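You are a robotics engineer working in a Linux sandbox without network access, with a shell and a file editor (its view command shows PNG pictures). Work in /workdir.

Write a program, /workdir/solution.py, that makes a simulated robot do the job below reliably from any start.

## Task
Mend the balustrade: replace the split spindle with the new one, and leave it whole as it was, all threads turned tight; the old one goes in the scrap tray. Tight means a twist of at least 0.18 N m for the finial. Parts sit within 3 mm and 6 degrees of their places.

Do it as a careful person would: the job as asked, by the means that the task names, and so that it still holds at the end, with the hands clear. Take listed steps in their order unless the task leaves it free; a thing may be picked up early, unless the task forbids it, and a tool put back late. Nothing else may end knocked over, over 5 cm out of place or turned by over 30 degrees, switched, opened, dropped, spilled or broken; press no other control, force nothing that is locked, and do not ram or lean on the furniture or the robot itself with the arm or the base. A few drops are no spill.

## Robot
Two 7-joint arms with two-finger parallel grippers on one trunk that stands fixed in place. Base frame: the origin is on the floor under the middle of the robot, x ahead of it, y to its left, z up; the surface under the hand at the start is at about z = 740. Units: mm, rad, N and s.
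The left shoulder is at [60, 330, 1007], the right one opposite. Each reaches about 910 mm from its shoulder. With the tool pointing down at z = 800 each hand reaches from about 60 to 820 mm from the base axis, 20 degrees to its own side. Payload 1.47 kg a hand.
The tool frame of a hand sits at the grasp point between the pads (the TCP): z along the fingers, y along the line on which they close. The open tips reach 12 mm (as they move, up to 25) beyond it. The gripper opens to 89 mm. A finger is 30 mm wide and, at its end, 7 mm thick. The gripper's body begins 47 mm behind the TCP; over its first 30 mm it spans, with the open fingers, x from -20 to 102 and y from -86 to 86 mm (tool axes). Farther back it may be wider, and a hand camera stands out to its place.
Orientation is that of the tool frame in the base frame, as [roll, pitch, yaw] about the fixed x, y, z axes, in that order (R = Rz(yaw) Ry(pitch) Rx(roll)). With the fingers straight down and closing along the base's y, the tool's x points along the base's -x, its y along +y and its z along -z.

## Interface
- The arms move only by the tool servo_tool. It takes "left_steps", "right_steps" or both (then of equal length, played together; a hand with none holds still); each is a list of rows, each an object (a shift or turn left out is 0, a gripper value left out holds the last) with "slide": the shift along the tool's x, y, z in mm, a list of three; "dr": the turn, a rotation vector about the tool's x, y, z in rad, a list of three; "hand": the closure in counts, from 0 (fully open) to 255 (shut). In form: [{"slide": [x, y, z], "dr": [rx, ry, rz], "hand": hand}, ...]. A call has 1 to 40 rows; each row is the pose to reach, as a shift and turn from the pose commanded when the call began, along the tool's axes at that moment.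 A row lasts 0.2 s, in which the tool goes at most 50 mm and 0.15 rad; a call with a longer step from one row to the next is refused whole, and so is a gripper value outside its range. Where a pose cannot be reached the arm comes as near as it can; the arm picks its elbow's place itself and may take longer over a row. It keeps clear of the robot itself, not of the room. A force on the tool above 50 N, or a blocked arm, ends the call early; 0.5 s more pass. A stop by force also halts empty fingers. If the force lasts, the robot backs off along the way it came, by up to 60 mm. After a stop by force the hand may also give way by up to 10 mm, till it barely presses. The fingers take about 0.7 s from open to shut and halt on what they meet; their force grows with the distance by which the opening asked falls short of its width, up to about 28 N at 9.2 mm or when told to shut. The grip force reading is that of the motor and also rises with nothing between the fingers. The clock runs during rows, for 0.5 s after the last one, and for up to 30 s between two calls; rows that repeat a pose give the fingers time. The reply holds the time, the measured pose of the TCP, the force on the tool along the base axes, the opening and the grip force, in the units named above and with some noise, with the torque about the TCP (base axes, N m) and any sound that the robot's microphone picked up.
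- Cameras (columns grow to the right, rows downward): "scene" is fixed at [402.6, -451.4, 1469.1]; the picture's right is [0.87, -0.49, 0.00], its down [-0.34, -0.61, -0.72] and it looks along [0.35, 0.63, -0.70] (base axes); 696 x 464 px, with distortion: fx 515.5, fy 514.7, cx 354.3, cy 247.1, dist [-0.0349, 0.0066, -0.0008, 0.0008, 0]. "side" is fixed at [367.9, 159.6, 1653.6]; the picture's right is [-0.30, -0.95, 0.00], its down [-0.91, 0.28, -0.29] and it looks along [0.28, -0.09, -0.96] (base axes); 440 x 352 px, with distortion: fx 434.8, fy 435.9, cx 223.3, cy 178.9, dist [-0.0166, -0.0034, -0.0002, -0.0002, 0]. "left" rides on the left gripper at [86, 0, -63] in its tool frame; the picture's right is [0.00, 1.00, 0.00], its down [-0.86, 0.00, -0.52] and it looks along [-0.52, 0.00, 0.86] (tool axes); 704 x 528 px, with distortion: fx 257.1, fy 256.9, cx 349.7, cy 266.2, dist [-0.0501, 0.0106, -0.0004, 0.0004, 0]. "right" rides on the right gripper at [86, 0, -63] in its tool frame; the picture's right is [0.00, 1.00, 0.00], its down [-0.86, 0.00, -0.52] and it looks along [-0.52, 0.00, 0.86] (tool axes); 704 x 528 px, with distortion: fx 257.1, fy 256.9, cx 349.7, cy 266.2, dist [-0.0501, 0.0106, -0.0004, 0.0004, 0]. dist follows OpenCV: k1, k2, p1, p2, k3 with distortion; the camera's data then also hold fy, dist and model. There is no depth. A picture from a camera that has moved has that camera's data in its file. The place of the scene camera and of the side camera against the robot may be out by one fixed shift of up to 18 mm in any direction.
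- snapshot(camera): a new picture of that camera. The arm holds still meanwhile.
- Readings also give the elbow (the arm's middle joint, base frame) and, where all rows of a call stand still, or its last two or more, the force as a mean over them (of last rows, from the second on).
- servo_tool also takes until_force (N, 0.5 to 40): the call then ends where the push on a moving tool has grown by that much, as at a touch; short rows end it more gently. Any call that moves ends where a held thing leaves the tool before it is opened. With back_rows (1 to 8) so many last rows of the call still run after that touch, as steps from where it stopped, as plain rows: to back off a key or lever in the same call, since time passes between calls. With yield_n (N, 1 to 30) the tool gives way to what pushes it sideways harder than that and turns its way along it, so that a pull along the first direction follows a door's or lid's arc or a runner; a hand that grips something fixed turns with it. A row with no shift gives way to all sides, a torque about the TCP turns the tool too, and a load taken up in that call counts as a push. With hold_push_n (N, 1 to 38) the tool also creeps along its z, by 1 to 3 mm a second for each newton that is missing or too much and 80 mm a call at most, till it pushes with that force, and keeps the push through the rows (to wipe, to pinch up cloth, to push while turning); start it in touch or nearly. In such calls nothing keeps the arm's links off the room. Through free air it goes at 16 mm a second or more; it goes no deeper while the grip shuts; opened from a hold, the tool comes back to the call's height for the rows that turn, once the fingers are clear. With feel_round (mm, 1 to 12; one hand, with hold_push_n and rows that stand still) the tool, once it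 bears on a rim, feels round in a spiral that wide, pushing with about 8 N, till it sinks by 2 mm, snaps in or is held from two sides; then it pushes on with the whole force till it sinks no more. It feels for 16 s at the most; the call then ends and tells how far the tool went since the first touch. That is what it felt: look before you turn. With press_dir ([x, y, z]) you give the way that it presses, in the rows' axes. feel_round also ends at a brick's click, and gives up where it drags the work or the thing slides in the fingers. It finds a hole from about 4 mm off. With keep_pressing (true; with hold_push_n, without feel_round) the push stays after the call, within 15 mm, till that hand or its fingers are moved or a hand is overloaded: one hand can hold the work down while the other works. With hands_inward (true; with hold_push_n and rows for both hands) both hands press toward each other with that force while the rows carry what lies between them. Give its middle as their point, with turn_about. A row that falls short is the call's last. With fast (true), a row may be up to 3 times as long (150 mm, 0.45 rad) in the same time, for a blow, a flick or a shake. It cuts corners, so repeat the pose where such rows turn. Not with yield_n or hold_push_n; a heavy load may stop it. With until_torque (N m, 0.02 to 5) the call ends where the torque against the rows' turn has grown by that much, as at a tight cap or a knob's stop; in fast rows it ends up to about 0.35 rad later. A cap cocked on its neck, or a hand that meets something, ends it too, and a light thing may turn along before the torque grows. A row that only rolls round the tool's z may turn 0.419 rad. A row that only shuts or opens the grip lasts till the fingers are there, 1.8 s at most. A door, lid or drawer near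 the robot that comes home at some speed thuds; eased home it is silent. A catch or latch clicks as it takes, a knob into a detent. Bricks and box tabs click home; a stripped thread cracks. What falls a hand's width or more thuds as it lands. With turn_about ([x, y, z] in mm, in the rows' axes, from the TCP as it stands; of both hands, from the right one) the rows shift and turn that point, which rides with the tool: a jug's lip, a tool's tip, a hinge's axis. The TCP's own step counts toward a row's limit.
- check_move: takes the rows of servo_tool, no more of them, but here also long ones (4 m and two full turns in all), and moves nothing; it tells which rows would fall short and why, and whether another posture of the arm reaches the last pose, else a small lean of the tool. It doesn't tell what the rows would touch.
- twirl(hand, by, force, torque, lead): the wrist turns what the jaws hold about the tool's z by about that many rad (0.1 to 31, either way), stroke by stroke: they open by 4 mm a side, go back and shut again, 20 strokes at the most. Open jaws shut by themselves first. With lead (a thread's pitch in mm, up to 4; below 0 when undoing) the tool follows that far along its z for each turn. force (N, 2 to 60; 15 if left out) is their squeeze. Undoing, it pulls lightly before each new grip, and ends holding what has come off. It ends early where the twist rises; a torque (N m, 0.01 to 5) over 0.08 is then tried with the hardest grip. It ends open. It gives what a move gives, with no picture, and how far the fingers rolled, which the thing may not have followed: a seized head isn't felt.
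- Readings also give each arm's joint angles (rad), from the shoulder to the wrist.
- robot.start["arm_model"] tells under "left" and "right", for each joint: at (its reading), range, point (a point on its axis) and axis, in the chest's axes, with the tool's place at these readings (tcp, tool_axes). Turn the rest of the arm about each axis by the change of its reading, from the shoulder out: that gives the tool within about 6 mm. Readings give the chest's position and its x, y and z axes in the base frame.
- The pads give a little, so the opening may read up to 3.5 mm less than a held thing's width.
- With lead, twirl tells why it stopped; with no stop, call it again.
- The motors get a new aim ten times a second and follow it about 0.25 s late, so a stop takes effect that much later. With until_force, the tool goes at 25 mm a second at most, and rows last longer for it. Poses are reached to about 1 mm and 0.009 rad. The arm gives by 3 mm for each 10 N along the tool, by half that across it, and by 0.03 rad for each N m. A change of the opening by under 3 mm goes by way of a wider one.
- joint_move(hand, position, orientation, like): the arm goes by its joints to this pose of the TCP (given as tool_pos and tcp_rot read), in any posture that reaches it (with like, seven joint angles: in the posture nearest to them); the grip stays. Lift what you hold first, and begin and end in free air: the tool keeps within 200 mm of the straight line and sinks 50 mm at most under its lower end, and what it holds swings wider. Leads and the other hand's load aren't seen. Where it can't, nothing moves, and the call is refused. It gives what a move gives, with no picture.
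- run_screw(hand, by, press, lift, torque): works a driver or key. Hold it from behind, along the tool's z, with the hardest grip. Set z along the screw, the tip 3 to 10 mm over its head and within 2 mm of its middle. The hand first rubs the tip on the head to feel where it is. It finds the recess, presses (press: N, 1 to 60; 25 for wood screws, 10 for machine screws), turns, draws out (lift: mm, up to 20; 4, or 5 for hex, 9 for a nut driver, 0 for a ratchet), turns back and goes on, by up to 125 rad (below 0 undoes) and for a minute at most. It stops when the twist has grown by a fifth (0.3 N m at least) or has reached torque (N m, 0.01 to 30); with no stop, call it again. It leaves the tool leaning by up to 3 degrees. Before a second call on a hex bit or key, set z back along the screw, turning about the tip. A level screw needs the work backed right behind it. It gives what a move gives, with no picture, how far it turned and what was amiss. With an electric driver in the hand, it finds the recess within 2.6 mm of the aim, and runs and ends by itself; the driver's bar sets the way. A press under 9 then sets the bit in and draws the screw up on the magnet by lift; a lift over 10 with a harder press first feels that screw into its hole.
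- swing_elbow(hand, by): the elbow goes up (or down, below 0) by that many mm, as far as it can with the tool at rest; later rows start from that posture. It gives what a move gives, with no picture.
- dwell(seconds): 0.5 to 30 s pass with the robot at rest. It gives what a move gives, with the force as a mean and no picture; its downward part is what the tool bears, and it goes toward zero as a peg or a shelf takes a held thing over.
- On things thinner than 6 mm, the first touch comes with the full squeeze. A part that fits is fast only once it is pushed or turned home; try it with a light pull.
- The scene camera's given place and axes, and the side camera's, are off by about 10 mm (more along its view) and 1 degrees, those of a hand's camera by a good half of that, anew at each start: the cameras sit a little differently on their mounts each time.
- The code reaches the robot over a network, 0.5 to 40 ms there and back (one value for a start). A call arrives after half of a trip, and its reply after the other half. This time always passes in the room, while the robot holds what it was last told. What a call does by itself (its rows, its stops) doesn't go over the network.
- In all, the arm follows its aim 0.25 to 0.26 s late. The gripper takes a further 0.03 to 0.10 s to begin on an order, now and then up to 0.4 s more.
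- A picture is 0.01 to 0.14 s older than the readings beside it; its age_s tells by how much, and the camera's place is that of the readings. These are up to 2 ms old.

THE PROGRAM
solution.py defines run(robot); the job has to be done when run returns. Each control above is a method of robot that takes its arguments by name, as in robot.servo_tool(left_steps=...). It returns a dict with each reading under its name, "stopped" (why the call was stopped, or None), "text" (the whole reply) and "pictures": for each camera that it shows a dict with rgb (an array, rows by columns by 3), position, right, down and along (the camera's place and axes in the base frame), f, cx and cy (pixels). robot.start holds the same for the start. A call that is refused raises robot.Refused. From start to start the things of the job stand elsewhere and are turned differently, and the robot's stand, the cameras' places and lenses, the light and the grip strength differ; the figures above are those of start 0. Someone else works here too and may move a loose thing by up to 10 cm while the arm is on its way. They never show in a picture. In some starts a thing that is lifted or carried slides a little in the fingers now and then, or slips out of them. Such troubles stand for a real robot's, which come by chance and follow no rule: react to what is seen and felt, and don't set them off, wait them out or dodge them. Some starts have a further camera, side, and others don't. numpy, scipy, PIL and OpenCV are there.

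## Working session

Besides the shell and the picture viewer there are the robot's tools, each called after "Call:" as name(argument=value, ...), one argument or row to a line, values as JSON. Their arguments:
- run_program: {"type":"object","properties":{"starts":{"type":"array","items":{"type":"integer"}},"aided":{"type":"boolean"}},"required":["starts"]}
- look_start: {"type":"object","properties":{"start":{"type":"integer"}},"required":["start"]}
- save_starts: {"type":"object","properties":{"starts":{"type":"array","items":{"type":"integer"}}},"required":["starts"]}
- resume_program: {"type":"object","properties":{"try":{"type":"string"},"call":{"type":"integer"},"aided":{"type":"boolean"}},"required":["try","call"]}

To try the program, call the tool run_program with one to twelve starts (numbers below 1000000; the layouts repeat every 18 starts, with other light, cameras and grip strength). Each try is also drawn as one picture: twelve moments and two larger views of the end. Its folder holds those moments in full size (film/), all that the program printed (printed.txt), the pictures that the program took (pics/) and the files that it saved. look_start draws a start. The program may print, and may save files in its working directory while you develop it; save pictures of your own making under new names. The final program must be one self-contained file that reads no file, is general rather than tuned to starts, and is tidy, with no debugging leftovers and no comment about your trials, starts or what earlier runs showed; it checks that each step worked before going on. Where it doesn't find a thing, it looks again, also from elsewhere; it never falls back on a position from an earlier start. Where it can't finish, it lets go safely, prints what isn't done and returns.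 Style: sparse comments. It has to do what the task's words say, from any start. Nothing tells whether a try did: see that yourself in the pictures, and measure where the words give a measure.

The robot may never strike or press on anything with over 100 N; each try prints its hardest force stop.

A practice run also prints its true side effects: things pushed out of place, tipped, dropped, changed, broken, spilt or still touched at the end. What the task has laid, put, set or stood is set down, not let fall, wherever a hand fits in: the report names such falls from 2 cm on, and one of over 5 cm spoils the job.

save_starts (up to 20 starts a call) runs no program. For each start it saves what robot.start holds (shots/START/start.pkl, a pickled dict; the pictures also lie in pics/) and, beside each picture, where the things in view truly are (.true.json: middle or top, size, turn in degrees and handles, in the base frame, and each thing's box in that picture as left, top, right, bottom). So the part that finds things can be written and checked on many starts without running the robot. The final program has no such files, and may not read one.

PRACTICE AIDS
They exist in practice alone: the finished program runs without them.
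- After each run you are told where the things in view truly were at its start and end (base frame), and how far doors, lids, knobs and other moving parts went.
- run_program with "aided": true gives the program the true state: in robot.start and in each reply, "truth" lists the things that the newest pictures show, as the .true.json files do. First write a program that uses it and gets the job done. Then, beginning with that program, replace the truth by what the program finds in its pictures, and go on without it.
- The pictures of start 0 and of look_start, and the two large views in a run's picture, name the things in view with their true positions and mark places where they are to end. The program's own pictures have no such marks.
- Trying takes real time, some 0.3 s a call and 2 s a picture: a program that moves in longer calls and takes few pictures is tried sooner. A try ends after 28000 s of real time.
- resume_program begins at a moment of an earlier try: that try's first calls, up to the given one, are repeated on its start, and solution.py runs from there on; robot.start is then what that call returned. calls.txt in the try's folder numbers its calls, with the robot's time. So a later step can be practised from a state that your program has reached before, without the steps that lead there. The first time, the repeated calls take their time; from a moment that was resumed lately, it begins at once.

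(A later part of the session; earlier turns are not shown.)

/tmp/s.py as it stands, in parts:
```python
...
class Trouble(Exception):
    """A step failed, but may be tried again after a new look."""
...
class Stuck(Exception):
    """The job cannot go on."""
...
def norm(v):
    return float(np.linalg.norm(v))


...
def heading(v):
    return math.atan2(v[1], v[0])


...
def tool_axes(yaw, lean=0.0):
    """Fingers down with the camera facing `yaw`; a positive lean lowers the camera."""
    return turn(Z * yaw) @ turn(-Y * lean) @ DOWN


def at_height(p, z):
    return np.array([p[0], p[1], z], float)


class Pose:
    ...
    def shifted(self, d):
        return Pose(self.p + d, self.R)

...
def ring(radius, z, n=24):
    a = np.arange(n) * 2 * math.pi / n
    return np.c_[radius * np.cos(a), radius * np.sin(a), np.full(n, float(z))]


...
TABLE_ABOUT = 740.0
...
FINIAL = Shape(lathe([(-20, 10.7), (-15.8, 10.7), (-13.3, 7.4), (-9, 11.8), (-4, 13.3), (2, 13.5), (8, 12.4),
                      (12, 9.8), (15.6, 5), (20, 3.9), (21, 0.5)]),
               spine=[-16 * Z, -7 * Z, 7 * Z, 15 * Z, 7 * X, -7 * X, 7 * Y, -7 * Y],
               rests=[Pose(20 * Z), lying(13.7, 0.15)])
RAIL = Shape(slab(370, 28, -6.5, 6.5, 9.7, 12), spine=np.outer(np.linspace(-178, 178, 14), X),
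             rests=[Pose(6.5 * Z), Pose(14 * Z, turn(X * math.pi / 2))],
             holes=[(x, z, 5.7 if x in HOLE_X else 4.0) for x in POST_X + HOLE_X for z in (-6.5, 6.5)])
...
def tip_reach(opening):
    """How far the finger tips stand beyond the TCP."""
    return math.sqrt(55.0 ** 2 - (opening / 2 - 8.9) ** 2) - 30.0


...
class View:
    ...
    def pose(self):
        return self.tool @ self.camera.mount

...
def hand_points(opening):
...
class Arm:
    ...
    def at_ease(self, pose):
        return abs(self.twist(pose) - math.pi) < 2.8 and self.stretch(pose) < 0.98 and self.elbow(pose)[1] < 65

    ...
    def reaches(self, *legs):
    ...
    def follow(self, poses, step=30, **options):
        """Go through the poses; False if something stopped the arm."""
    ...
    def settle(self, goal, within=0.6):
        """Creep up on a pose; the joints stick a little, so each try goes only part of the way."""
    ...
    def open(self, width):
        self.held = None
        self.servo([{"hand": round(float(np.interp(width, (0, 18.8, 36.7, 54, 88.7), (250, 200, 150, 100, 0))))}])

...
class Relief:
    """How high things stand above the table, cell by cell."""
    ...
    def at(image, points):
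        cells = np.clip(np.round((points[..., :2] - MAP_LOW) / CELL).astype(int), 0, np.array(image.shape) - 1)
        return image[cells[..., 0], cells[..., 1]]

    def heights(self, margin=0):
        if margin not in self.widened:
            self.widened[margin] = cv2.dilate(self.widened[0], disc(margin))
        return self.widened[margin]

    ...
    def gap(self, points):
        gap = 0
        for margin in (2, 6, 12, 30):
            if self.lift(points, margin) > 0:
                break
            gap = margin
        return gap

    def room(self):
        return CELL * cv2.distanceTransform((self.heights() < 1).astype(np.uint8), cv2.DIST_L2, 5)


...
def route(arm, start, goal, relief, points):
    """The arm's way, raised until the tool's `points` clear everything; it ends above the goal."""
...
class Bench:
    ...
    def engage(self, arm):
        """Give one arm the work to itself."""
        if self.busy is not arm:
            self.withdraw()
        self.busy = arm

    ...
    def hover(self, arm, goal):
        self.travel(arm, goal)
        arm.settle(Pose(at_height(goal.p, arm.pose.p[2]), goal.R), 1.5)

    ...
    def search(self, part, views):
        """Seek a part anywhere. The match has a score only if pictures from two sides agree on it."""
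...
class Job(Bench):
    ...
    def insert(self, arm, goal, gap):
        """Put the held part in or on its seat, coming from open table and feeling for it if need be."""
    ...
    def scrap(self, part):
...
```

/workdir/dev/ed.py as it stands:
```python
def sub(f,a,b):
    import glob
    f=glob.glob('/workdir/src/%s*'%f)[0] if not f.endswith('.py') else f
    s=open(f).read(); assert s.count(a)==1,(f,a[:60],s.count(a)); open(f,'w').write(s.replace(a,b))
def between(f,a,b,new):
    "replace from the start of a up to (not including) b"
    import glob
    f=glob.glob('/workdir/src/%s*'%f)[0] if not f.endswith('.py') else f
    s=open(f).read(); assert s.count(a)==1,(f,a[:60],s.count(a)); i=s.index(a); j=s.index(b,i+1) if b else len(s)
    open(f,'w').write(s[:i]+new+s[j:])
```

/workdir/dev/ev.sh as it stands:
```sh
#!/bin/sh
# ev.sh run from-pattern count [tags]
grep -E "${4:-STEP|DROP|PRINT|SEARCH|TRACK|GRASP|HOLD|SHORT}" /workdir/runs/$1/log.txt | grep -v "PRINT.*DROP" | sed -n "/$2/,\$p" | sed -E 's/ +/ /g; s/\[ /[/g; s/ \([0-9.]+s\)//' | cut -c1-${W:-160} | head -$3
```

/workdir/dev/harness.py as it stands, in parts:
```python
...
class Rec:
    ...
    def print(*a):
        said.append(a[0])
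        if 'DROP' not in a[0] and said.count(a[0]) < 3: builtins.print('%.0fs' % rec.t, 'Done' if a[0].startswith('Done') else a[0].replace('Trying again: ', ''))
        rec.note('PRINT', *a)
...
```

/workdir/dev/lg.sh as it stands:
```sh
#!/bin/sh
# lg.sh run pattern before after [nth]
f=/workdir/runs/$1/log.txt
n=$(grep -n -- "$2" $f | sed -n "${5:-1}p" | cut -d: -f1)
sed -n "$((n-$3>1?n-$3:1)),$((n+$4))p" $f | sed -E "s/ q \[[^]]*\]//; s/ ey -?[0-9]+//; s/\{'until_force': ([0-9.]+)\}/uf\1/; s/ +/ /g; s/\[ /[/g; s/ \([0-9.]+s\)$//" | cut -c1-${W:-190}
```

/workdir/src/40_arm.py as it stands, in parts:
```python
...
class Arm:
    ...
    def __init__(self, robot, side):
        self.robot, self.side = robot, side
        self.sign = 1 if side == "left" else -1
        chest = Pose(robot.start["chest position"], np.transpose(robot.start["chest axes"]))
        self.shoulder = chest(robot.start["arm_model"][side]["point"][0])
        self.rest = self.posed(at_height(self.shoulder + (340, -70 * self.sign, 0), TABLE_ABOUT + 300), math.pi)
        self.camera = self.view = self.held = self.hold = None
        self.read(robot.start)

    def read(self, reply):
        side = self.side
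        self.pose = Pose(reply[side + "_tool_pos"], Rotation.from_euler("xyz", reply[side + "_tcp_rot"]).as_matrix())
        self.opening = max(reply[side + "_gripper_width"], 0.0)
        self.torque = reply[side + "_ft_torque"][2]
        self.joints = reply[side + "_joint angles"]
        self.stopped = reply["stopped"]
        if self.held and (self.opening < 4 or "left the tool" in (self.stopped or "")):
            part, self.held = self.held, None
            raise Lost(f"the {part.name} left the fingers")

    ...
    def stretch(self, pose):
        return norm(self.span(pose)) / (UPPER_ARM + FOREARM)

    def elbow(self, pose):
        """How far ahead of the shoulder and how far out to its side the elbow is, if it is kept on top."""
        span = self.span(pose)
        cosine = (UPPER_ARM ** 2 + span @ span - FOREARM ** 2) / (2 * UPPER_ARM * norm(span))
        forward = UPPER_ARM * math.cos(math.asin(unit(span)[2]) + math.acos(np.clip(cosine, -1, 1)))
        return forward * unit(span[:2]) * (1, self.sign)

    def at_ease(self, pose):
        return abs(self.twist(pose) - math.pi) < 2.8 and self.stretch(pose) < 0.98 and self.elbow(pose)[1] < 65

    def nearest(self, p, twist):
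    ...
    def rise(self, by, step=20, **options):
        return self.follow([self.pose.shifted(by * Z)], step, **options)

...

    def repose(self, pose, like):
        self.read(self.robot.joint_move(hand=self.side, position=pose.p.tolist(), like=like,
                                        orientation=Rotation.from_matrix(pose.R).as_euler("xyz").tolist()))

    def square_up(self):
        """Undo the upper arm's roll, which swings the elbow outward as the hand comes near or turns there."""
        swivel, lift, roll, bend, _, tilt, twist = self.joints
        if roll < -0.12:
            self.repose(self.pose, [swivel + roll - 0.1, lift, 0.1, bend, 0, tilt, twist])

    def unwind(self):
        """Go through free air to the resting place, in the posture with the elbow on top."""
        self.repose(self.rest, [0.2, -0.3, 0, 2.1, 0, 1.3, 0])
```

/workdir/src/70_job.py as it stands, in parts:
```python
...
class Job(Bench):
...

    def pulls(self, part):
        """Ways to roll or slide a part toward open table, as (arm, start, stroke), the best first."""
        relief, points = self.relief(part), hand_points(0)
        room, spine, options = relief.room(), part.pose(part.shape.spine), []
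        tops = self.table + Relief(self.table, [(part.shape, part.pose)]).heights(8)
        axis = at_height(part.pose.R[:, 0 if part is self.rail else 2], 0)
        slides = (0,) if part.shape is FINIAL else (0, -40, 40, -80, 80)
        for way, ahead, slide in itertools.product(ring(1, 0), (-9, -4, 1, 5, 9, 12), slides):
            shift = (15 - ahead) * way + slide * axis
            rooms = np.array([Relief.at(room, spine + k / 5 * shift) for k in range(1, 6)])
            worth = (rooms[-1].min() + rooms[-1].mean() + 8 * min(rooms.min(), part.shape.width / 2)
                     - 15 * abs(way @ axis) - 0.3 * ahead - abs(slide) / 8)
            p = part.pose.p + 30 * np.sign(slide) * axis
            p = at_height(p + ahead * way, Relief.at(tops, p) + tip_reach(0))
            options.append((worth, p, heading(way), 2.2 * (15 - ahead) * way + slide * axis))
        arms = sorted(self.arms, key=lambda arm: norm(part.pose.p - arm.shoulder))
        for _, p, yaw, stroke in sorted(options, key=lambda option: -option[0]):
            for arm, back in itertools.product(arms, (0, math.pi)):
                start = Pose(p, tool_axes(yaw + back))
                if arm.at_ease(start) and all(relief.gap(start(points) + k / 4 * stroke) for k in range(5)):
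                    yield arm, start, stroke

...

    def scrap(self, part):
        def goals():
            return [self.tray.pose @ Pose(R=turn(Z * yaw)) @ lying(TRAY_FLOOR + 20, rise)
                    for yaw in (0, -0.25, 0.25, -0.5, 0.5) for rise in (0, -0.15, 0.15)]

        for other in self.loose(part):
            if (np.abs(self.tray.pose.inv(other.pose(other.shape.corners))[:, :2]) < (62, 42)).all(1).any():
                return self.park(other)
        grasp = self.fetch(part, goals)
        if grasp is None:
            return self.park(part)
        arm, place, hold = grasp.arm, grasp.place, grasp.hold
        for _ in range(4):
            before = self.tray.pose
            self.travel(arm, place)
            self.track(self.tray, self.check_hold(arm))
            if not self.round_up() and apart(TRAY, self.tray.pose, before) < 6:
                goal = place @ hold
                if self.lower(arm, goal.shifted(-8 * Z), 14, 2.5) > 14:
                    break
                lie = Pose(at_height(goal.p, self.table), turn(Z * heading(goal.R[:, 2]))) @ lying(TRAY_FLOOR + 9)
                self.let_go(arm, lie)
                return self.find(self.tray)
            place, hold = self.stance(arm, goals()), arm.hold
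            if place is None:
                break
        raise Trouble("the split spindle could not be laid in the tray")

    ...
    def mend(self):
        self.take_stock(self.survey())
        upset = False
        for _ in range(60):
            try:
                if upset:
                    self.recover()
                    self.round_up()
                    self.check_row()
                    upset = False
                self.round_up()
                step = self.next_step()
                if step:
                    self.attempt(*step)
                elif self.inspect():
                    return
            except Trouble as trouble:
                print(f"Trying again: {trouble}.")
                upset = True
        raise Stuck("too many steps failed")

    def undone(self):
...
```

```bash
cd /workdir && W=210 sh dev/ev.sh 025_start130 DROP 60; cat dev/instr.py | head -70
```

```text
DROP rail [607.8 139.8 894.4] ax[0 0 100] yaw 90
STEP find rail
SEARCH rail 0.00 None [67, 66]
SEARCH rail 1.56 [517.7 138.7 754.2] ax[100 1 0] yaw 91 [79, 75] ERR [0.7 -0.3 0.2] true yaw -89.0 tilt 90
SEARCH rail 1.47 [517.7 138.7 754.2] ax[100 1 0] yaw 91 [68, 68] ERR [0.7 -0.3 0.2] true yaw -89.0 tilt 90
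SEARCH rail 1.55 [517.2 138.7 754.2] ax[100 1 0] yaw 91 [92, 89] ERR [0.2 -0.3 0.2] true yaw -89.0 tilt 90
STEP find spindle
TRACK spindle unsure [609.9 140.1 805.2] ax[0 0 100] yaw 90 [] ERR [-0.1 0.1 0.2] true yaw -90.0 tilt 0
TRACK spindle OK [609.8 140.1 805.3] ax[0 0 100] yaw 90 [100] ERR [-0.2 0.1 0.3] true yaw -90.0 tilt 0
TRACK spindle OK [609.8 195.1 805.5] ax[0 0 100] yaw 90 [99] ERR [-0.2 0.1 0.5] true yaw -90.0 tilt 0
TRACK spindle unsure [609.9 30.1 805.2] ax[0 0 100] yaw 90 [] ERR [45.9 -3.9 30.2] true yaw -98.0 tilt 93
STEP find spindle
TRACK spindle unsure [609.9 30.1 805.2] ax[0 0 100] yaw 90 [] ERR [45.9 -3.9 30.2] true yaw -98.0 tilt 93
TRACK spindle gone [609.9 30.1 805.2] ax[0 0 100] yaw 90 [0] ERR [45.9 -3.9 30.2] true yaw -98.0 tilt 93
SEARCH spindle 0.00 [585.7 44.8 749.2] ax[-99 12 0] yaw 173 [80, 78] ERR [21.7 10.8 -25.8] true yaw -98.0 tilt 93
SEARCH spindle 1.53 [534.7 37.6 774.1] ax[95 -16 -26] yaw 170 [67, 54] ERR [-29.3 3.6 -0.9] true yaw -98.0 tilt 93
SEARCH spindle 1.90 [564. 34.2 774.4] ax[99 -12 0] yaw -7 [94, 49] ERR [-0. 0.2 -0.6] true yaw -98.0 tilt 93
TRACK spindle unsure [609.8 250.1 805.2] ax[0 0 100] yaw 90 [] ERR [-0.2 0.1 0.2] true yaw -90.0 tilt 0
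STEP find spindle
TRACK spindle unsure [609.8 250.1 805.2] ax[0 0 100] yaw 90 [] ERR [-0.2 0.1 0.2] true yaw -90.0 tilt 0
TRACK spindle OK [609.9 250. 805.9] ax[0 0 100] yaw 90 [99] ERR [-0.1 -0. 0.9] true yaw -90.0 tilt 0
STEP scrap split spindle
GRASP right hold [0. 0. 14.] pick [599.8 85.1 814.9] ax[72 0 -70] yaw -180 tw 0.8 place [726. -140.9 775.6] ax[52 27 -81] yaw 27 tw 2.9 open 39
HOLD split spindle [0. 0. 14.] ax[-72 0 -70] yaw 180 [45, 7] ERR [-0. 0.2 1. ] true yaw 118.0 tilt 82
TRACK scrap tray OK [733.2 -138.6 740.2] ax[0 0 100] yaw -1 [95] ERR [0.2 -0.6 -3.8] true yaw -91.0 tilt None
SHORT 5.7
STEP find split spindle
TRACK split spindle OK [731.6 -138.6 753.2] ax[-87 -49 0] yaw -151 [92] ERR [-0.4 -0.6 0.2] true yaw 118.0 tilt 90
STEP find scrap tray
TRACK scrap tray OK [733.1 -138.5 740.2] ax[0 0 100] yaw -1 [97] ERR [0.1 -0.5 -3.8] true yaw -91.0 tilt None
STEP replace spindle
GRASP right hold [9. 0. 21.] pick [555.6 35.2 795.6] ax[70 -8 -71] yaw 173 tw 1.0 place [588.6 30.1 813.6] ax[71 0 -70] yaw 0 tw 3.9 open 39
TRACK spindle OK [562.4 34. 774.4] ax[99 -15 0] yaw -9 [65] ERR [-1.6 -0. -0.6] true yaw -98.0 tilt 93
HOLD spindle [9.4 -0.2 20.2] ax[73 -1 -68] yaw 180 [100] ERR [0.6 -0.3 2.1] true yaw 104.0 tilt 4
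SHORT 2.2
SHORT 0.2
STEP find spindle
TRACK spindle unsure [609.9 30.1 805.2] ax[0 0 100] yaw 90 [] ERR [-0.1 0.1 0.2] true yaw 105.0 tilt 0
TRACK spindle OK [609.4 29.5 805.8] ax[-1 0 100] yaw 90 [97] ERR [-0.6 -0.5 0.8] true yaw 105.0 tilt 0
STEP find spindle
TRACK spindle OK [609.8 140.1 805.3] ax[0 0 100] yaw 90 [100] ERR [-0.2 0.1 0.3] true yaw -90.0 tilt 0
TRACK spindle unsure [609.8 195.1 805.5] ax[0 0 100] yaw 90 [] ERR [-0.2 0.1 0.5] true yaw -90.0 tilt 0
STEP find spindle
TRACK spindle unsure [609.8 195.1 805.5] ax[0 0 100] yaw 90 [] ERR [-0.2 0.1 0.5] true yaw -90.0 tilt 0
TRACK spindle OK [609.8 195.1 804.9] ax[0 0 100] yaw 90 [99] ERR [-0.2 0.1 -0.1] true yaw -90.0 tilt 0
TRACK spindle OK [609.9 250.1 805.1] ax[0 0 100] yaw 90 [100] ERR [-0.1 0.1 0.1] true yaw -90.0 tilt 0
TRACK spindle unsure [609.4 29.5 805.8] ax[-1 0 100] yaw 90 [] ERR [-0.6 -0.5 0.8] true yaw 105.0 tilt 0
STEP find spindle
TRACK spindle unsure [609.4 29.5 805.8] ax[-1 0 100] yaw 90 [] ERR [-0.6 -0.5 0.8] true yaw 105.0 tilt 0
TRACK spindle OK [609.4 29.5 805.8] ax[-1 0 100] yaw 90 [97] ERR [-0.6 -0.5 0.8] true yaw 105.0 tilt 0
STEP replace new spindle
GRASP left hold [0. 0. 22.] pick [570.1 -122. 815.2] ax[0 0 -100] yaw -45 tw 3.1 place [609.9 85.1 827.2] ax[0 0 -100] yaw -45 tw 2.8 open 39
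TRACK new spindle OK [569.7 -122.2 793.2] ax[0 0 100] yaw 0 [97] ERR [-0.3 -0.2 0.2] true yaw -90.0 tilt 0
HOLD new spindle [-0.4 -0.1 24.1] ax[3 0 -100] yaw -180 [52] ERR [-0.1 0.3 -1.7] true yaw -90.0 tilt 0
SHORT -1.6
SHORT -0.0
STEP find new spindle
TRACK new spindle OK [609.9 85.1 804.8] ax[0 0 100] yaw 90 [98] ERR [-0.1 0.1 -0.2] true yaw -90.0 tilt 0
STEP find spindle
TRACK spindle unsure [609.8 140.1 805.3] ax[0 0 100] yaw 90 [] ERR [-0.2 0.1 0.3] true yaw -90.0 tilt 0

def instrument(rec):
    import functools
    def truth_err(name, pose):
        name = {'rail': 'top rail', 'new spindle': 'spindle'}.get(name, name)
        ts = [t for t in rec.truth or [] if t['name'] == name]
        if not ts or pose is None: return ''
        t = min(ts, key=lambda t: norm(np.array(t.get('centre', t.get('top'))) - pose.p))
        return 'ERR %s true yaw %s tilt %s' % (pose.p - t.get('centre', t.get('top')), t['yaw'], t.get('tilt'))
    def wrap_(cls, name, after=None, before=None):
        f = getattr(cls, name) if cls else globals()[name]
        def inner(*a, **k):
            if before: rec.note(before(*a))
            t = time.process_time(); r = f(*a, **k)
            if after: rec.note(after(r, *a), '(%.1fs)' % (time.process_time() - t))
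            return r
        setattr(cls, name, inner) if cls else globals().__setitem__(name, inner)
    rec.fits = []
    real_fit = fit
    def inner(*a, **k):
        r = real_fit(*a, **k); rec.fits.append(round(100 * r[1])); return r
    globals()['fit'] = inner
    def shares():
        s, rec.fits = rec.fits, []; return s[:2] + sorted(s[2:])[::-1][:2]
    for n in ('unscrew', 'park', 'scrap', 'replace', 'tighten', 'find', 'drag', 'shift'):
        if hasattr(Job, n): wrap_(Job, n, before=lambda s, p, *a, n=n: 'STEP %s %s' % (n, p.name))
    wrap_(Job, 'close_in', lambda r, s, v: 'FRAME %s %s %s %s' % (r, fmt(s.frame), shares(), [a.camera.mount.p for a in s.arms]))
    wrap_(Job, 'track', lambda r, s, p, v: 'TRACK %s %s %s %s %s' % (p.name, 'OK' if r else 'unsure' if p.known else 'gone', fmt(p.pose), shares(), truth_err(p.name, p.pose)))
    wrap_(Job, 'search', lambda r, s, p, v: 'SEARCH %s %.2f %s %s %s' % (p.name, r.score, fmt(r.pose), shares()[2:], truth_err(p.name, r.pose)))
    wrap_(Job, 'take_stock', lambda r, s, v: 'STOCK %s %s %s' % (fmt(s.spindles[-1].pose), fmt(s.tray.pose), shares()))
    wrap_(Job, 'check_hold', lambda r, s, a, *x: 'HOLD %s %s %s %s' % (a.held.name, fmt(a.hold), shares(), truth_err(a.held.name, a.pose @ a.hold)))
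    wrap_(Job, 'lower', lambda r, *a: 'SHORT %.1f' % r)
    wrap_(Job, 'plan', lambda g, *a: 'GRASP ' + ('None' if g is None else '%s hold %s pick %s tw %.1f place %s tw %.1f open %.0f' % (g.arm.side, g.hold.p, fmt(g.pick), g.arm.twist(g.pick), fmt(g.place), g.arm.twist(g.place), g.opening)))
    if 'meddle' in globals(): meddle(rec, wrap_)
```

```bash
cd /workdir && for f in runs/02[345]_start*/log.txt; do grep -v "snapshot\|check_move\|^[A-Z]" $f | grep -B1 "repose<square_up" | grep -v "repose<square_up" | grep -oE " [lr] .* q \[[^]]*\]" | sed -E 's/^ ([lr]) .* q \[/\1 /; s/\]//' ; done | awk '{printf "%s %.1f %.0f\n", $1, $2, $3}' | sort | uniq -c
```

```text
     20 l -0.1 -0
     43 l -0.2 -0
      5 l -0.3 -0
      2 l -0.3 0
      2 r -0.1 -0
     22 r -0.2 -0
     11 r -0.3 -0
      1 r -1.3 2
      2 r -1.5 2
```

```bash
cd /workdir && W=190 sh dev/ev.sh 025_start130 "STEP replace rail" 40 "STEP [^f]|DROP|PRINT|SEARCH rail|TRACK rail|GRASP|HOLD|SHORT"; grep -n "N)\|overload\|force on the tool \(was\|rose\|went\)\|blocked" runs/025_start130/log.txt | head -5 | cut -c1-420
```

```text
STEP replace rail
GRASP None
STEP park rail
STEP shift rail
GRASP None
STEP shift finial
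GRASP right hold [0. 0. 10.8] pick [469.1 0. 771. ] ax[0 0 -100] yaw 45 tw 3.0 place [410. 0. 772.] ax[0 0 -100] yaw 43 tw 3.1 open 48
GRASP right hold [0. 0. 10.8] pick [456.5 -68.5 771. ] ax[0 0 -100] yaw 45 tw 2.9 place [410. 0. 772.] ax[0 0 -100] yaw 43 tw 3.1 open 68
HOLD finial [1. 0.3 10.2] ax[0 0 -100] yaw -180 [76] ERR [0.1 0.5 0.1] true yaw -67.0 tilt 1
SHORT 0.7
STEP replace rail
GRASP None
STEP park rail
STEP shift rail
GRASP None
STEP shift finial
GRASP left hold [0. 0. 10.8] pick [468.5 249.4 771. ] ax[0 0 -100] yaw -26 tw 2.9 place [380. -100. 772.] ax[0 0 -100] yaw -32 tw 3.5 open 48
HOLD finial [0.9 -0.2 10.4] ax[1 0 -100] yaw -180 [91] ERR [1.3 -0.4 1. ] true yaw -86.0 tilt 0
SHORT 1.3
STEP replace rail
GRASP None
STEP park rail
STEP shift rail
GRASP None
STEP drag rail
SEARCH rail 0.00 [479.8 214.1 746.7] ax[0 0 100] yaw 93 [79, 76] ERR [7.8 8.1 -7.3] true yaw -87.0 tilt 90
SEARCH rail 1.89 [472.4 206.6 754.2] ax[100 6 0] yaw 93 [97, 97] ERR [0.4 0.6 0.2] true yaw -87.0 tilt 90
STEP replace rail
GRASP None
STEP park rail
STEP shift rail
GRASP None
STEP drag rail
SEARCH rail 0.00 None [47, 46]
SEARCH rail 0.00 [450. 283.1 754.2] ax[100 10 0] yaw 96 [55, 53] ERR [-0. 0.1 0.2] true yaw -84.0 tilt 90
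SEARCH rail 1.55 [445.6 283.2 754.3] ax[94 9 -33] yaw 96 [81, 77] ERR [-4.4 0.2 0.3] true yaw -84.0 tilt 90
SEARCH rail 1.54 [450. 283.2 754.2] ax[100 10 0] yaw 96 [92, 92] ERR [-0. 0.2 0.2] true yaw -84.0 tilt 90
STEP replace rail
GRASP None
STEP park rail
```

```bash
cd /workdir && W=190 sh dev/ev.sh 025_start102 "STEP replace rail" 34 "STEP [^f]|DROP|PRINT|SEARCH rail|TRACK rail|GRASP|HOLD|SHORT"
```

```text
STEP replace rail
GRASP None
STEP park rail
STEP shift rail
GRASP None
STEP shift finial
GRASP None
GRASP None
STEP shift finial
GRASP left hold [0. 0. 10.8] pick [451.9 228.8 773.2] ax[0 0 -100] yaw 0 tw 3.4 place [380. 20. 771.9] ax[0 0 -100] yaw -2 tw 3.9 open 37
HOLD finial [0.8 0. 12.4] ax[0 0 -100] yaw 180 [81] ERR [0.4 -0.2 0.1] true yaw -83.0 tilt 0
SHORT 0.7
STEP replace rail
GRASP None
STEP park rail
STEP shift rail
GRASP None
STEP shift finial
GRASP None
GRASP None
STEP drag rail
SEARCH rail 0.00 [489.3 143.8 754.1] ax[100 -4 0] yaw 88 [92, 92] ERR [0.3 -0.2 0.1] true yaw -93.0 tilt 90
SEARCH rail 1.73 [489.3 143.8 754.1] ax[100 -4 0] yaw 87 [87, 86] ERR [0.3 -0.2 0.1] true yaw -93.0 tilt 90
STEP replace rail
GRASP None
STEP park rail
STEP shift rail
GRASP None
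STEP drag rail
SEARCH rail 0.00 None [39, 35]
SEARCH rail 0.00 None [47, 45]
SEARCH rail 1.27 [469.2 204.8 754.5] ax[95 -2 -30] yaw 89 [71, 69] ERR [-3.8 0.8 0.5] true yaw -91.0 tilt 90
SEARCH rail 1.42 [475.2 203.9 755.9] ax[98 -2 21] yaw 89 [73, 72] ERR [2.2 -0.1 1.9] true yaw -91.0 tilt 90
SEARCH rail 1.42 [475.3 204. 755.5] ax[98 -2 21] yaw 89 [72, 69] ERR [2.3 -0. 1.5] true yaw -91.0 tilt 90
```

```bash
cd /workdir && W=260 sh dev/lg.sh 025_start130 "held up" 5 8; grep -c "held up" runs/025_start130/log.txt; grep -oE "stopped.*" runs/02[2345]_start*/log.txt | sed -E 's/^[^:]*://; s/[0-9.]+/N/g' | cut -c1-110 | sort | uniq -c
```

```text
#488 818s l follow<follow<rise<drag [366.6 496.9 795.8] f [0. 0. -2.6] tz -0.04 w 1.6 stops so far: 2, the hardest at 50 N|stopped in row 2 (left hand): the held thing left the tool; the commanded
STEP find rail
#489 snapshot l look<look<find<round_up 
SEARCH rail 0.00 [372. 488.5 754.2] ax[99 15 0] yaw 99 [87, 87] ERR [-11. 72.5 0.2] true yaw -81.0 tilt 90
#490 821s l follow<follow<travel<find [376.4 484.3 797.8] f [0.8 0.6 -3.4] tz -0.06 w 1.6 stops so far: 3, the hardest at 50 N|stopped in row 11 (left hand): the force on the tool passed its limit at 
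PRINT Trying again: the left arm was held up on its way.
#491 822s l open<recover [376.5 484.3 797.8] f [2.7 1.7 -3. ] tz -0.11 w 15.0 stops so far: 3, the hardest at 50 N
#492 823s l follow<follow<travel<recover [376.5 484.3 797.9] f [1.7 0.4 -3.1] tz -0.08 w 15.0 stops so far: 3, the hardest at 50 N
#493 snapshot l look<look<recover 
STEP find rail
#494 snapshot l look<look<find<round_up 
SEARCH rail 0.00 None [53, 52]
#495 824s l follow<follow<travel<find [374.5 479. 799.1] f [0.5 0.5 -2.7] tz 0.01 w 15.0 stops so far: 4, the hardest at 62 N|stopped in row 3 (left hand): the force on the tool passed its limit at 6
PRINT Trying again: the left arm was held up on its way.
29
      1 stopped in row N (left hand): it sank and bears 
      2 stopped in row N (left hand): it sank and bears a
      4 stopped in row N (left hand): it sank and bears ag
      6 stopped in row N (left hand): the force on the tool changed by as much a
      2 stopped in row N (left hand): the force on the tool changed by as much as
    122 stopped in row N (left hand): the force on the tool changed by as much as was asked; the commanded pose now l
     38 stopped in row N (left hand): the force on the tool changed by as much as was asked; the commanded pose now li
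     13 stopped in row N (left hand): the force on the tool passed its limit at
     24 stopped in row N (left hand): the force on the tool passed its limit at 
      6 stopped in row N (left hand): the force on the tool passed its limit at N
      2 stopped in row N (left hand): the held thing left the tool; the commande
      1 stopped in row N (left hand): the held thing left the tool; the commanded
      1 stopped in row N (left hand): the held thing left the tool; the commanded pose is now the measured
      7 stopped in row N (left hand): the held thing left the tool; the commanded pose is now the measured one
      1 stopped in row N (left hand): the torque grew
     24 stopped in row N (left hand): the torque grew by the amount asked; the commanded pose is now the measured one
      1 stopped in row N (right hand): it sank and bear
      1 stopped in row N (right hand): it sank and bears
      2 stopped in row N (right hand): it sank and bears 
      1 stopped in row N (right hand): the force on t
     84 stopped in row N (right hand): the force on the tool changed by as much as was asked; the commanded pose now 
     66 stopped in row N (right hand): the force on the tool changed by as much as was asked; the commanded pose now l
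      1 stopped in row N (right hand): the held thing left the tool; the commanded pose is now the measur
      1 stopped in row N (right hand): the held thing left the tool; the commanded pose is now the measured one
      1 stopped in row N (right hand): the torque gr
     20 stopped in row N (right hand): the torque grew by the amount asked; the commanded pose is now the measured on
```

View /workdir/runs/025_start130/film.png

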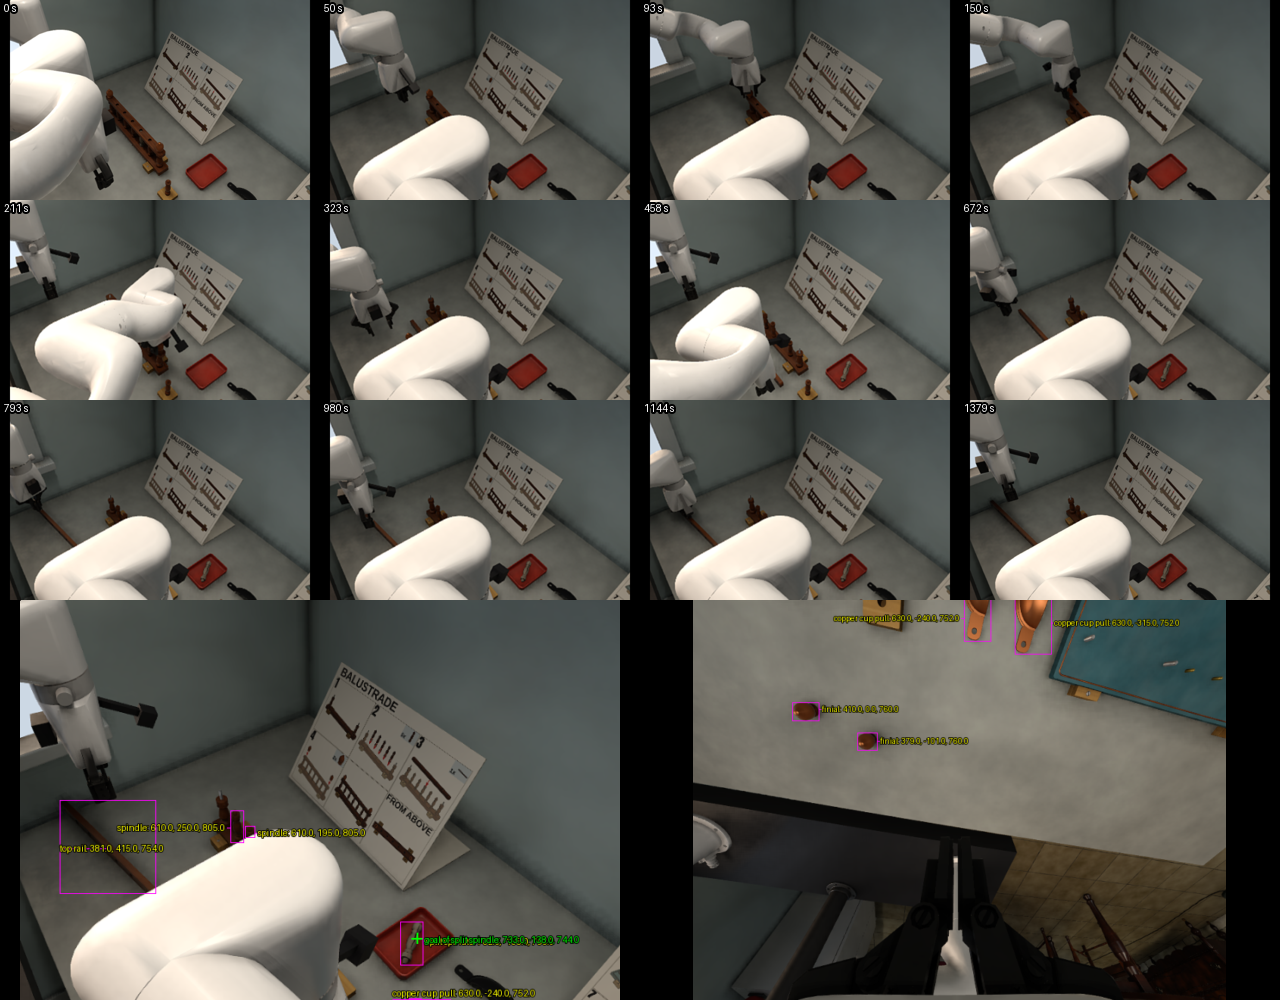

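```bash
cd /workdir && W=200 sh dev/lg.sh 025_start102 "did not get" 14 1; grep PRINT runs/025_start102/log.txt | uniq -c | cut -c1-150; python3 - <<'E'
import pickle,glob,re,collections
c=collections.Counter()
for f in glob.glob('/workdir/runs/0*/log.txt'):
    for l in open(f):
        m=re.search(r'stopped in row \d+ \(\w+ hand\): (.{0,38})',l)
        if m and len(m.group(1))==38: c[m.group(1)]+=1
print(c)
E
grep -n "def hand_boxes" -A12 src/20_vision.py; grep -n "def tip_reach" -A3 src/*.py
```

```text
STEP drag rail
#477 806s r open<drag<park<replace [400.4 -259.8 1040. ] f [-0.1 0.8 -0.1] tz 0.01 w 1.1 
#478 808s l follow<follow<travel<withdraw [399.7 260.5 1039.1] f [0.2 0.7 0. ] tz -0.01 w 1.0 
#479 809s l repose<unwind<withdraw<engage [399.7 259.9 1039.7] f [-0.2 0.1 0.4] tz -0.01 w 1.0 
#480 810s r follow<follow<travel<hover [404.5 -210.8 1015.7] f [-0.3 -0.7 -0.4] tz -0.06 w 1.1 
#481 816s r follow<follow<travel<hover [444.4 182.5 832.8] f [0.5 -0.3 -0.4] tz -0.03 w 1.1 right hand out of reach, approached as far as the arm can: row 24 (row 24: the arm would meet the other arm;
#482 817s r follow<follow<settle<hover [445. 182.4 832.7] f [-0.1 -0.5 0.1] tz -0.04 w 1.1 right hand out of reach, approached as far as the arm can: row 1 (row 1: the arm would meet the other arm; sh
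#483 817s r follow<follow<settle<hover [444.9 182.4 832.7] f [0.5 0.5 0.7] tz 0.01 w 1.1 right hand out of reach, approached as far as the arm can: row 1 (row 1: the arm would meet the other arm; sho
#484 818s r follow<follow<settle<hover [444.9 182.4 832.7] f [-0.6 -1.2 0.8] tz -0.03 w 1.1 right hand out of reach, approached as far as the arm can: row 1 (row 1: the arm would meet the other arm; s
#485 819s r follow<follow<settle<hover [444.9 182.4 832.7] f [0.3 0.3 0.8] tz 0.02 w 1.1 right hand out of reach, approached as far as the arm can: row 1 (row 1: the arm would meet the other arm; sho
#486 819s r follow<follow<settle<hover [444.9 182.4 832.7] f [0.3 -0.2 -0.5] tz 0.0 w 1.1 right hand out of reach, approached as far as the arm can: row 1 (row 1: the arm would meet the other arm; sho
#487 820s r follow<follow<settle<hover [444.9 182.4 832.7] f [0.1 -0.5 0.1] tz -0.01 w 1.1 right hand out of reach, approached as far as the arm can: row 1 (row 1: the arm would meet the other arm; sh
#488 821s r follow<follow<settle<hover [444.9 182.4 832.7] f [0. 0.7 1. ] tz -0.05 w 1.1 right hand out of reach, approached as far as the arm can: row 1 (row 1: the arm would meet the other arm; sho
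#489 822s r follow<follow<settle<hover [444.9 182.4 832.7] f [0.2 -0.9 0.1] tz -0.01 w 1.1 right hand out of reach, approached as far as the arm can: row 1 (row 1: the arm would meet the other arm; sh
PRINT Trying again: the right hand did not get to its place.
#490 822s r open<recover [444.9 182.4 832.7] f [0.4 -1.2 0.2] tz 0.0 w 13.9 
      1 PRINT Trying again: DROP finial.
      1 PRINT Trying again: DROP rail.
      1 PRINT Trying again: DROP split spindle.
      1 PRINT Trying again: DROP new spindle.
     10 PRINT Trying again: the right hand did not get to its place.
      1 PRINT Stopped: the rail could not be handled. Not done: rail on; both finials on and tightened.
Counter({'the force on the tool changed by as mu': 1143, 'the torque grew by the amount asked; t': 149, 'the force on the tool passed its limit': 52, 'the held thing left the tool; the comm': 43, 'the arm was blocked (hand on something': 1})
17:def hand_boxes(opening):
18-    """The gripper as (low corner, high corner) boxes in the tool frame; the first two are the pads."""
19-    tip, half = tip_reach(opening), opening / 2
20-    fingers = [((-15, half, tip - 38), (15, half + 8, tip)),
21-               ((-15, half + 2, tip - 60), (15, half + 18, tip - 30)),
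22-               ((-18, min(half + 2, 30), -100), (18, half + 30, tip - 52)),
23-               ((-18, half + 20, -100), (18, 66 + 0.47 * half, tip - 64))]
24-    boxes = []
25-    for low, high in fingers:
26-        boxes += [(low, high), ((low[0], -high[1], low[2]), (high[0], -low[1], high[2]))]
27-    return boxes + [((-22, -46, -77), (30, 46, -47)), ((-40, -50, -150), (40, 50, -77)),
28-                    ((-68, -24, -150), (-30, 24, -85)), ((66, -18, -85), (104, 18, -45)),
29-                    ((30, -8, -125), (80, 8, -70)), ((-48, -48, -210), (48, 48, -150)),
src/20_vision.py:12:def tip_reach(opening):
src/20_vision.py-13-    """How far the finger tips stand beyond the TCP."""
src/20_vision.py-14-    return math.sqrt(55.0 ** 2 - (opening / 2 - 8.9) ** 2) - 30.0
src/20_vision.py-15-
```

```bash
cd /workdir && cat dev/ed.py && python3 - <<'E'
import sys; sys.path.insert(0,'dev')
from ed import *
sub('40', '''        self.camera = self.view = self.held = self.hold = None
''', '''        self.camera = self.view = self.held = self.hold = None
        self.knocks = 0
''')
sub('40', '''        self.stopped = reply["stopped"]
        if self.held and (self.opening < 4 or "left the tool" in (self.stopped or "")):
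''', '''        self.stopped = reply["stopped"] or ""
        self.knocks += "passed its limit" in self.stopped or "blocked" in self.stopped
        if self.held and (self.opening < 4 or "left the tool" in self.stopped):
''')
sub('40', '''        return abs(self.twist(pose) - math.pi) < 2.8 and self.stretch(pose) < 0.98 and self.elbow(pose)[1] < 65
''', '''        """Well within reach, with neither hand nor elbow far out to the side, where there may be a wall."""
        return (abs(self.twist(pose) - math.pi) < 2.8 and self.stretch(pose) < 0.98 and self.elbow(pose)[1] < 65
                and self.sign * (pose(40 * X) - self.shoulder)[1] < 110)
''')
between('40', '    def repose(self, pose, like):', '    def unwind(self):', '''    def repose(self, pose, like):
        try:
            self.read(self.robot.joint_move(hand=self.side, position=pose.p.tolist(), like=like,
                                            orientation=Rotation.from_matrix(pose.R).as_euler("xyz").tolist()))
        except self.robot.Refused as refusal:
            raise Trouble(f"the {self.side} arm could not change its posture") from refusal

    def square_up(self):
        """Undo the upper arm's roll, which swings the elbow outward as the hand comes near or turns there."""
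        swivel, lift, roll, bend, _, tilt, twist = self.joints
        if roll < -0.7:
            self.rise(max(TABLE_ABOUT + 220 - self.pose.p[2], 0))
        if roll < -0.12:
            self.repose(self.pose, [swivel + roll - 0.1, lift, 0.1, bend, 0, tilt, twist])

''')
E
sed -n '/def repose/,$p' src/40_arm.py; grep -n "stopped" src/*.py; cat dev/lib.py
```

```text
def sub(f,a,b):
    import glob
    f=glob.glob('/workdir/src/%s*'%f)[0] if not f.endswith('.py') else f
    s=open(f).read(); assert s.count(a)==1,(f,a[:60],s.count(a)); open(f,'w').write(s.replace(a,b))
def between(f,a,b,new):
    "replace from the start of a up to (not including) b"
    import glob
    f=glob.glob('/workdir/src/%s*'%f)[0] if not f.endswith('.py') else f
    s=open(f).read(); assert s.count(a)==1,(f,a[:60],s.count(a)); i=s.index(a); j=s.index(b,i+1) if b else len(s)
    open(f,'w').write(s[:i]+new+s[j:])
    def repose(self, pose, like):
        try:
            self.read(self.robot.joint_move(hand=self.side, position=pose.p.tolist(), like=like,
                                            orientation=Rotation.from_matrix(pose.R).as_euler("xyz").tolist()))
        except self.robot.Refused as refusal:
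            raise Trouble(f"the {self.side} arm could not change its posture") from refusal

    def square_up(self):
        """Undo the upper arm's roll, which swings the elbow outward as the hand comes near or turns there."""
        swivel, lift, roll, bend, _, tilt, twist = self.joints
        if roll < -0.7:
            self.rise(max(TABLE_ABOUT + 220 - self.pose.p[2], 0))
        if roll < -0.12:
            self.repose(self.pose, [swivel + roll - 0.1, lift, 0.1, bend, 0, tilt, twist])

    def unwind(self):
        """Go through free air to the resting place, in the posture with the elbow on top."""
        self.repose(self.rest, [0.2, -0.3, 0, 2.1, 0, 1.3, 0])


src/40_arm.py:60:        self.stopped = reply["stopped"] or ""
src/40_arm.py:61:        self.knocks += "passed its limit" in self.stopped or "blocked" in self.stopped
src/40_arm.py:62:        if self.held and (self.opening < 4 or "left the tool" in self.stopped):
src/40_arm.py:140:        """Go through the poses; False if something stopped the arm."""
src/40_arm.py:144:            if self.stopped:
src/70_job.py:328:            if felt or arm.stopped or arm.torque > 0.1:
import glob
for _f in sorted(glob.glob('/workdir/src/*.py')):
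    exec(compile(open(_f).read(),_f,'exec'))
from data import *
np.set_printoptions(precision=2,suppress=True,linewidth=200)
def given(l):
    p=l['pic']; R=Rotation.from_matrix(np.c_[p['right'],p['down'],p['along']]).as_matrix()
    return Pose(l['p'],l['R']).inv@Pose(p['position'],R)
def mkviews(L):
    cams={}
    for l in L:
        if l['side'] not in cams: cams[l['side']]=Camera(given(l))
    def mk(l):
        return View(l['pic'],cams[l['side']],Pose(l['p'],l['R']),l['w'])
    return cams,mk
def draw(v,items,sc=1,reach=None):
    im=np.clip(v.rgb*130,0,255).astype(np.uint8)
    e=cv2.morphologyEx(v.hidden,cv2.MORPH_GRADIENT,np.ones((2,2),np.uint8)); im[e>0]=(0,0,255)
    im=cv2.resize(im,None,fx=sc,fy=sc,interpolation=cv2.INTER_CUBIC)
    for sh,po in items:
        for uv in (v.contour(sh,po)[1],v.rims(sh,po)[1]):
            for u in (uv+0.5)*sc-0.5: cv2.circle(im,tuple(np.round(u).astype(int)),0 if sc<2 else 1,(0,255,0),-1)
    return im
CS={1:(660,90),3:(660,190),4:(610,140),17:(610,140),10:(660,140)}
def frame_of(run): return Pose((*CS.get(int(run.split('start')[1])%18,(610,90)),740),turn(Z*math.pi/2))
def surveyed(run,n=10):
    L=shots(run); cams,mk=mkviews(L); vs=[mk(l) for l in L[:n]]; F=frame_of(run)
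    fit(vs,BALUSTRADE,F,free((.01,.01,.01)),(25,18,12,8,5,3,2),True)
    return L,mk,vs,F
def true_pose(t):
    "lying or standing round part / rail from a truth entry"
    c=np.array(t['centre'],float); a=math.radians(t['yaw'])
    if t['name']=='top rail': return Pose(c+(0,0,.5),turn(Z*a))
    if t.get('tilt',0)<45: return Pose(c)
    return Pose(c,turn(Z*(a+math.pi/2))@turn(Y*math.pi/2))
SH={'spindle':SPINDLE,'split spindle':SPLIT,'finial':FINIAL,'top rail':RAIL}
def loglines(run): return open(f'/workdir/runs/{run}/log.txt').read().split('\n')
def after(run,L,pat,nth=0):
    lines=loglines(run); i=[i for i,l in enumerate(lines) if l.startswith(pat)][nth]
    n=next(int(l.split()[0][1:]) for l in lines[i:] if l.startswith('#'))
    return [l for l in L if l['i']>n]
def truths(ls):
    T=[]
    for l in ls[::-1]:
        for t in l['truth'] or []:
            if t['name'] in SH and not any(o['name']==t['name'] and (norm(np.subtract(o['centre'],t['centre']))<15 or t['name'] in('top rail','split spindle')) for o in T): T.append(t)
    return T
class FakeRobot:
    class Refused(Exception): pass
    def __init__(s,start): s.start=start
def mkjob(run):
    "a Job as after take_stock, offline"
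    L,mk,vs,F=surveyed(run); job=Job(FakeRobot(calls(run)[0])); job.frame=F; job.table=740.
    job.round_up=lambda: False
    job.take_stock(vs); return job,L,mk,vs
def show_relief(job,out='/workdir/v/a.png',box=(300,900,-350,450)):
    h=job.relief().heights(); a=((np.array(box[:2])-MAP_LOW[0])/CELL).astype(int); b=((np.array(box[2:])-MAP_LOW[1])/CELL).astype(int)
    im=cv2.applyColorMap(np.clip(h[a[0]:a[1],b[0]:b[1]][::-1,::-1]*1.6,0,255).astype(np.uint8),cv2.COLORMAP_TURBO)
    if out: cv2.imwrite(out,im)
    return im
```

```bash
cd /workdir && python3 - <<'E'
import sys; sys.path.insert(0,'dev')
from ed import *
between('70', '    def pulls(self, part):', '    def scrap(self, part):', '''    def strokes(self, part, room):
        """Finger strokes that would roll or slide a part toward open table, as (worth, start, direction, stroke)."""
        spine = part.pose(part.shape.spine)
        tops = self.table + Relief(self.table, [(part.shape, part.pose)]).heights(8)
        axis = at_height(part.pose.R[:, 0 if part is self.rail else 2], 0)
        slides = (0,) if part.shape in (FINIAL, RAIL) else (0, -40, 40, -80, 80)
        for way, ahead, slide in itertools.product(ring(1, 0), (-9, -4, 1, 5, 9, 12), slides):
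            shift = (15 - ahead) * way + slide * axis
            rooms = np.array([Relief.at(room, spine + k / 5 * shift) for k in range(1, 6)])
            worth = (rooms[-1].min() + rooms[-1].mean() + 8 * min(rooms.min(), part.shape.width / 2)
                     - 15 * abs(way @ axis) - 0.3 * ahead - abs(slide) / 8)
            p = part.pose.p + 30 * np.sign(slide) * axis
            yield worth, at_height(p + ahead * way, Relief.at(tops, p)), way, 2.2 * (15 - ahead) * way + slide * axis
        if part is self.rail and abs(part.pose.R[2, 2]) < 0.5:
            # A rail on its edge is best tipped over, by a rising push from the side.
            for way in np.outer((1, -1), np.cross(axis, Z)):
                clear = Relief.at(room, spine + 22 * way).min()
                if clear > 18:
                    yield 1000 + clear, at_height(part.pose.p - 30 * way, self.table + 1), way, 30 * way + 24 * Z

    def pulls(self, part):
        """The strokes for which a hand has room, as (arm, start, stroke), the best first."""
        relief, points = self.relief(part), hand_points(0)
        arms = sorted(self.arms, key=lambda arm: norm(part.pose.p - arm.shoulder))
        for _, p, way, stroke in sorted(self.strokes(part, relief.room()), key=lambda option: -option[0]):
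            for arm, back in itertools.product(arms, (0, math.pi)):
                start = Pose(p + tip_reach(0) * Z, tool_axes(heading(way) + back))
                path = [start.shifted(k / 4 * stroke) for k in range(5)]
                if all(arm.at_ease(pose) and relief.gap(pose(points)) for pose in path):
                    yield arm, start, stroke

    def drag(self, part):
        """With the shut fingers, draw out a part that cannot be gripped."""
        part.drags += 1
        for arm, start, stroke in itertools.islice(() if part.seat else self.pulls(part), 12):
            self.engage(arm)
            if arm.reaches(route(arm, arm.pose, start, self.relief(), hand_points(0)) + [start],
                           [start.shifted(stroke)]):
                break
        else:
            raise Trouble(f"there is no way to take hold of the {part.name}")
        arm.open(0)
        self.hover(arm, start)
        if arm.follow([start.shifted(8 * Z)], 5, until_force=4):
            arm.settle(start.shifted(8 * Z), 1.0)
            arm.rise(-14, 1.5, until_force=2)
        arm.follow([arm.pose.shifted(stroke)], 4, **({"until_force": 8} if stroke[2] else {"hold_push_n": 3}))
        arm.rise(40)
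        part.known = False

''')
sub('70', '''            except Trouble as trouble:
                print(f"Trying again: {trouble}.")
''', '''            except Trouble as trouble:
                if sum(arm.knocks for arm in self.arms) > 2:
                    raise Stuck("the arms keep running into something") from trouble
                print(f"Trying again: {trouble}.")
''')
E
W=170 sh dev/ev.sh 025_start83 "DROP new" 22; echo; W=170 sh dev/ev.sh 025_start137 "DROP" 200 "STEP [^f]|DROP|PRINT|GRASP" | uniq | head -30
```

```text
DROP new spindle [606.2 35.5 836.7] ax[0 0 100] yaw -105
STEP find new spindle
SEARCH new spindle 0.00 [645.3 58.4 749.2] ax[-17 98 0] yaw 100 [83, 39] ERR [-1.7 -0.6 0.2] true yaw 9.0 tilt 90
SEARCH new spindle 1.70 [645.9 56. 743.1] ax[-17 98 -4] yaw -80 [87, 67] ERR [-1.1 -3. -5.9] true yaw 9.0 tilt 90
STEP find finial
SEARCH finial 0.00 None [47, 33]
SEARCH finial 0.00 None [43, 37]
SEARCH finial 1.42 [469.7 228.9 760.2] ax[0 0 100] yaw 0 [93, 93] ERR [-0.3 -0.1 0.2] true yaw -79.0 tilt 0
SEARCH finial 1.71 [469.6 228.9 760.2] ax[0 0 100] yaw 0 [95, 94] ERR [-0.4 -0.1 0.2] true yaw -79.0 tilt 0
STEP find spindle
TRACK spindle OK [609.5 90.1 805.4] ax[0 0 100] yaw 90 [92] ERR [-0.5 0.1 0.4] true yaw -90.0 tilt 0
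TRACK spindle OK [609.3 144.8 805.6] ax[-1 0 100] yaw 90 [98] ERR [-0.7 -0.2 0.6] true yaw -90.0 tilt 0
TRACK spindle unsure [609.3 -20.5 804.7] ax[0 -1 100] yaw 90 [] ERR [-0.7 -0.5 -0.3] true yaw -90.0 tilt 0
STEP find spindle
TRACK spindle unsure [609.3 -20.5 804.7] ax[0 -1 100] yaw 90 [] ERR [-0.7 -0.5 -0.3] true yaw -90.0 tilt 0
TRACK spindle OK [609.3 -20.4 805. ] ax[0 0 100] yaw 90 [80] ERR [-0.7 -0.4 -0. ] true yaw -90.0 tilt 0
TRACK spindle unsure [609.6 200.9 805.2] ax[0 1 100] yaw 90 [] ERR [-0.4 0.9 0.2] true yaw -90.0 tilt 0
STEP find spindle
TRACK spindle unsure [609.6 200.9 805.2] ax[0 1 100] yaw 90 [] ERR [-0.4 0.9 0.2] true yaw -90.0 tilt 0
TRACK spindle OK [609.6 201. 805.3] ax[0 0 100] yaw 90 [98] ERR [-0.4 1. 0.3] true yaw -90.0 tilt 0
STEP replace new spindle
GRASP None

DROP spindle [579.6 -21.2 836.3] ax[0 0 100] yaw -30
STEP replace spindle
GRASP right hold [-9. 0. 21.] pick [469.4 -104.9 771.6] ax[40 -57 -72] yaw -55 tw 4.9 place [588.8 -20. 813.7] ax[71 0 -70] yaw 180 tw 0.7 open 59
STEP replace spindle
GRASP None
STEP park spindle
STEP shift spindle
GRASP None
STEP shift new spindle
GRASP right hold [-33.2 0. 13.2] pick [521.5 201.7 769.5] ax[-2 22 -98] yaw 95 tw 2.3 place [391.5 -139.7 770.5] ax[16 15 -98] yaw 43 tw 2.9 open 39
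STEP replace spindle
GRASP None
STEP park spindle
STEP shift spindle
GRASP left hold [31. 0. 18.5] pick [507.6 142.8 766.9] ax[0 1 -100] yaw -74 tw 2.2 place [432.6 171.3 768.8] ax[0 0 -100] yaw -137 tw 1.2 open 39
STEP replace spindle
GRASP right hold [-9. 0. 21.] pick [402.8 143.7 770.6] ax[51 48 -71] yaw 43 tw 3.4 place [588.8 145. 813.7] ax[71 0 -70] yaw 180 tw 0.9 open 59
DROP spindle [609.3 145.1 836.7] ax[0 0 100] yaw 0
STEP replace spindle
GRASP None
STEP park spindle
STEP shift spindle
GRASP None
STEP shift spindle
GRASP None
STEP drag spindle
PRINT Trying again: there is no way to take hold of the spindle.
STEP replace spindle
GRASP None
STEP park spindle
```

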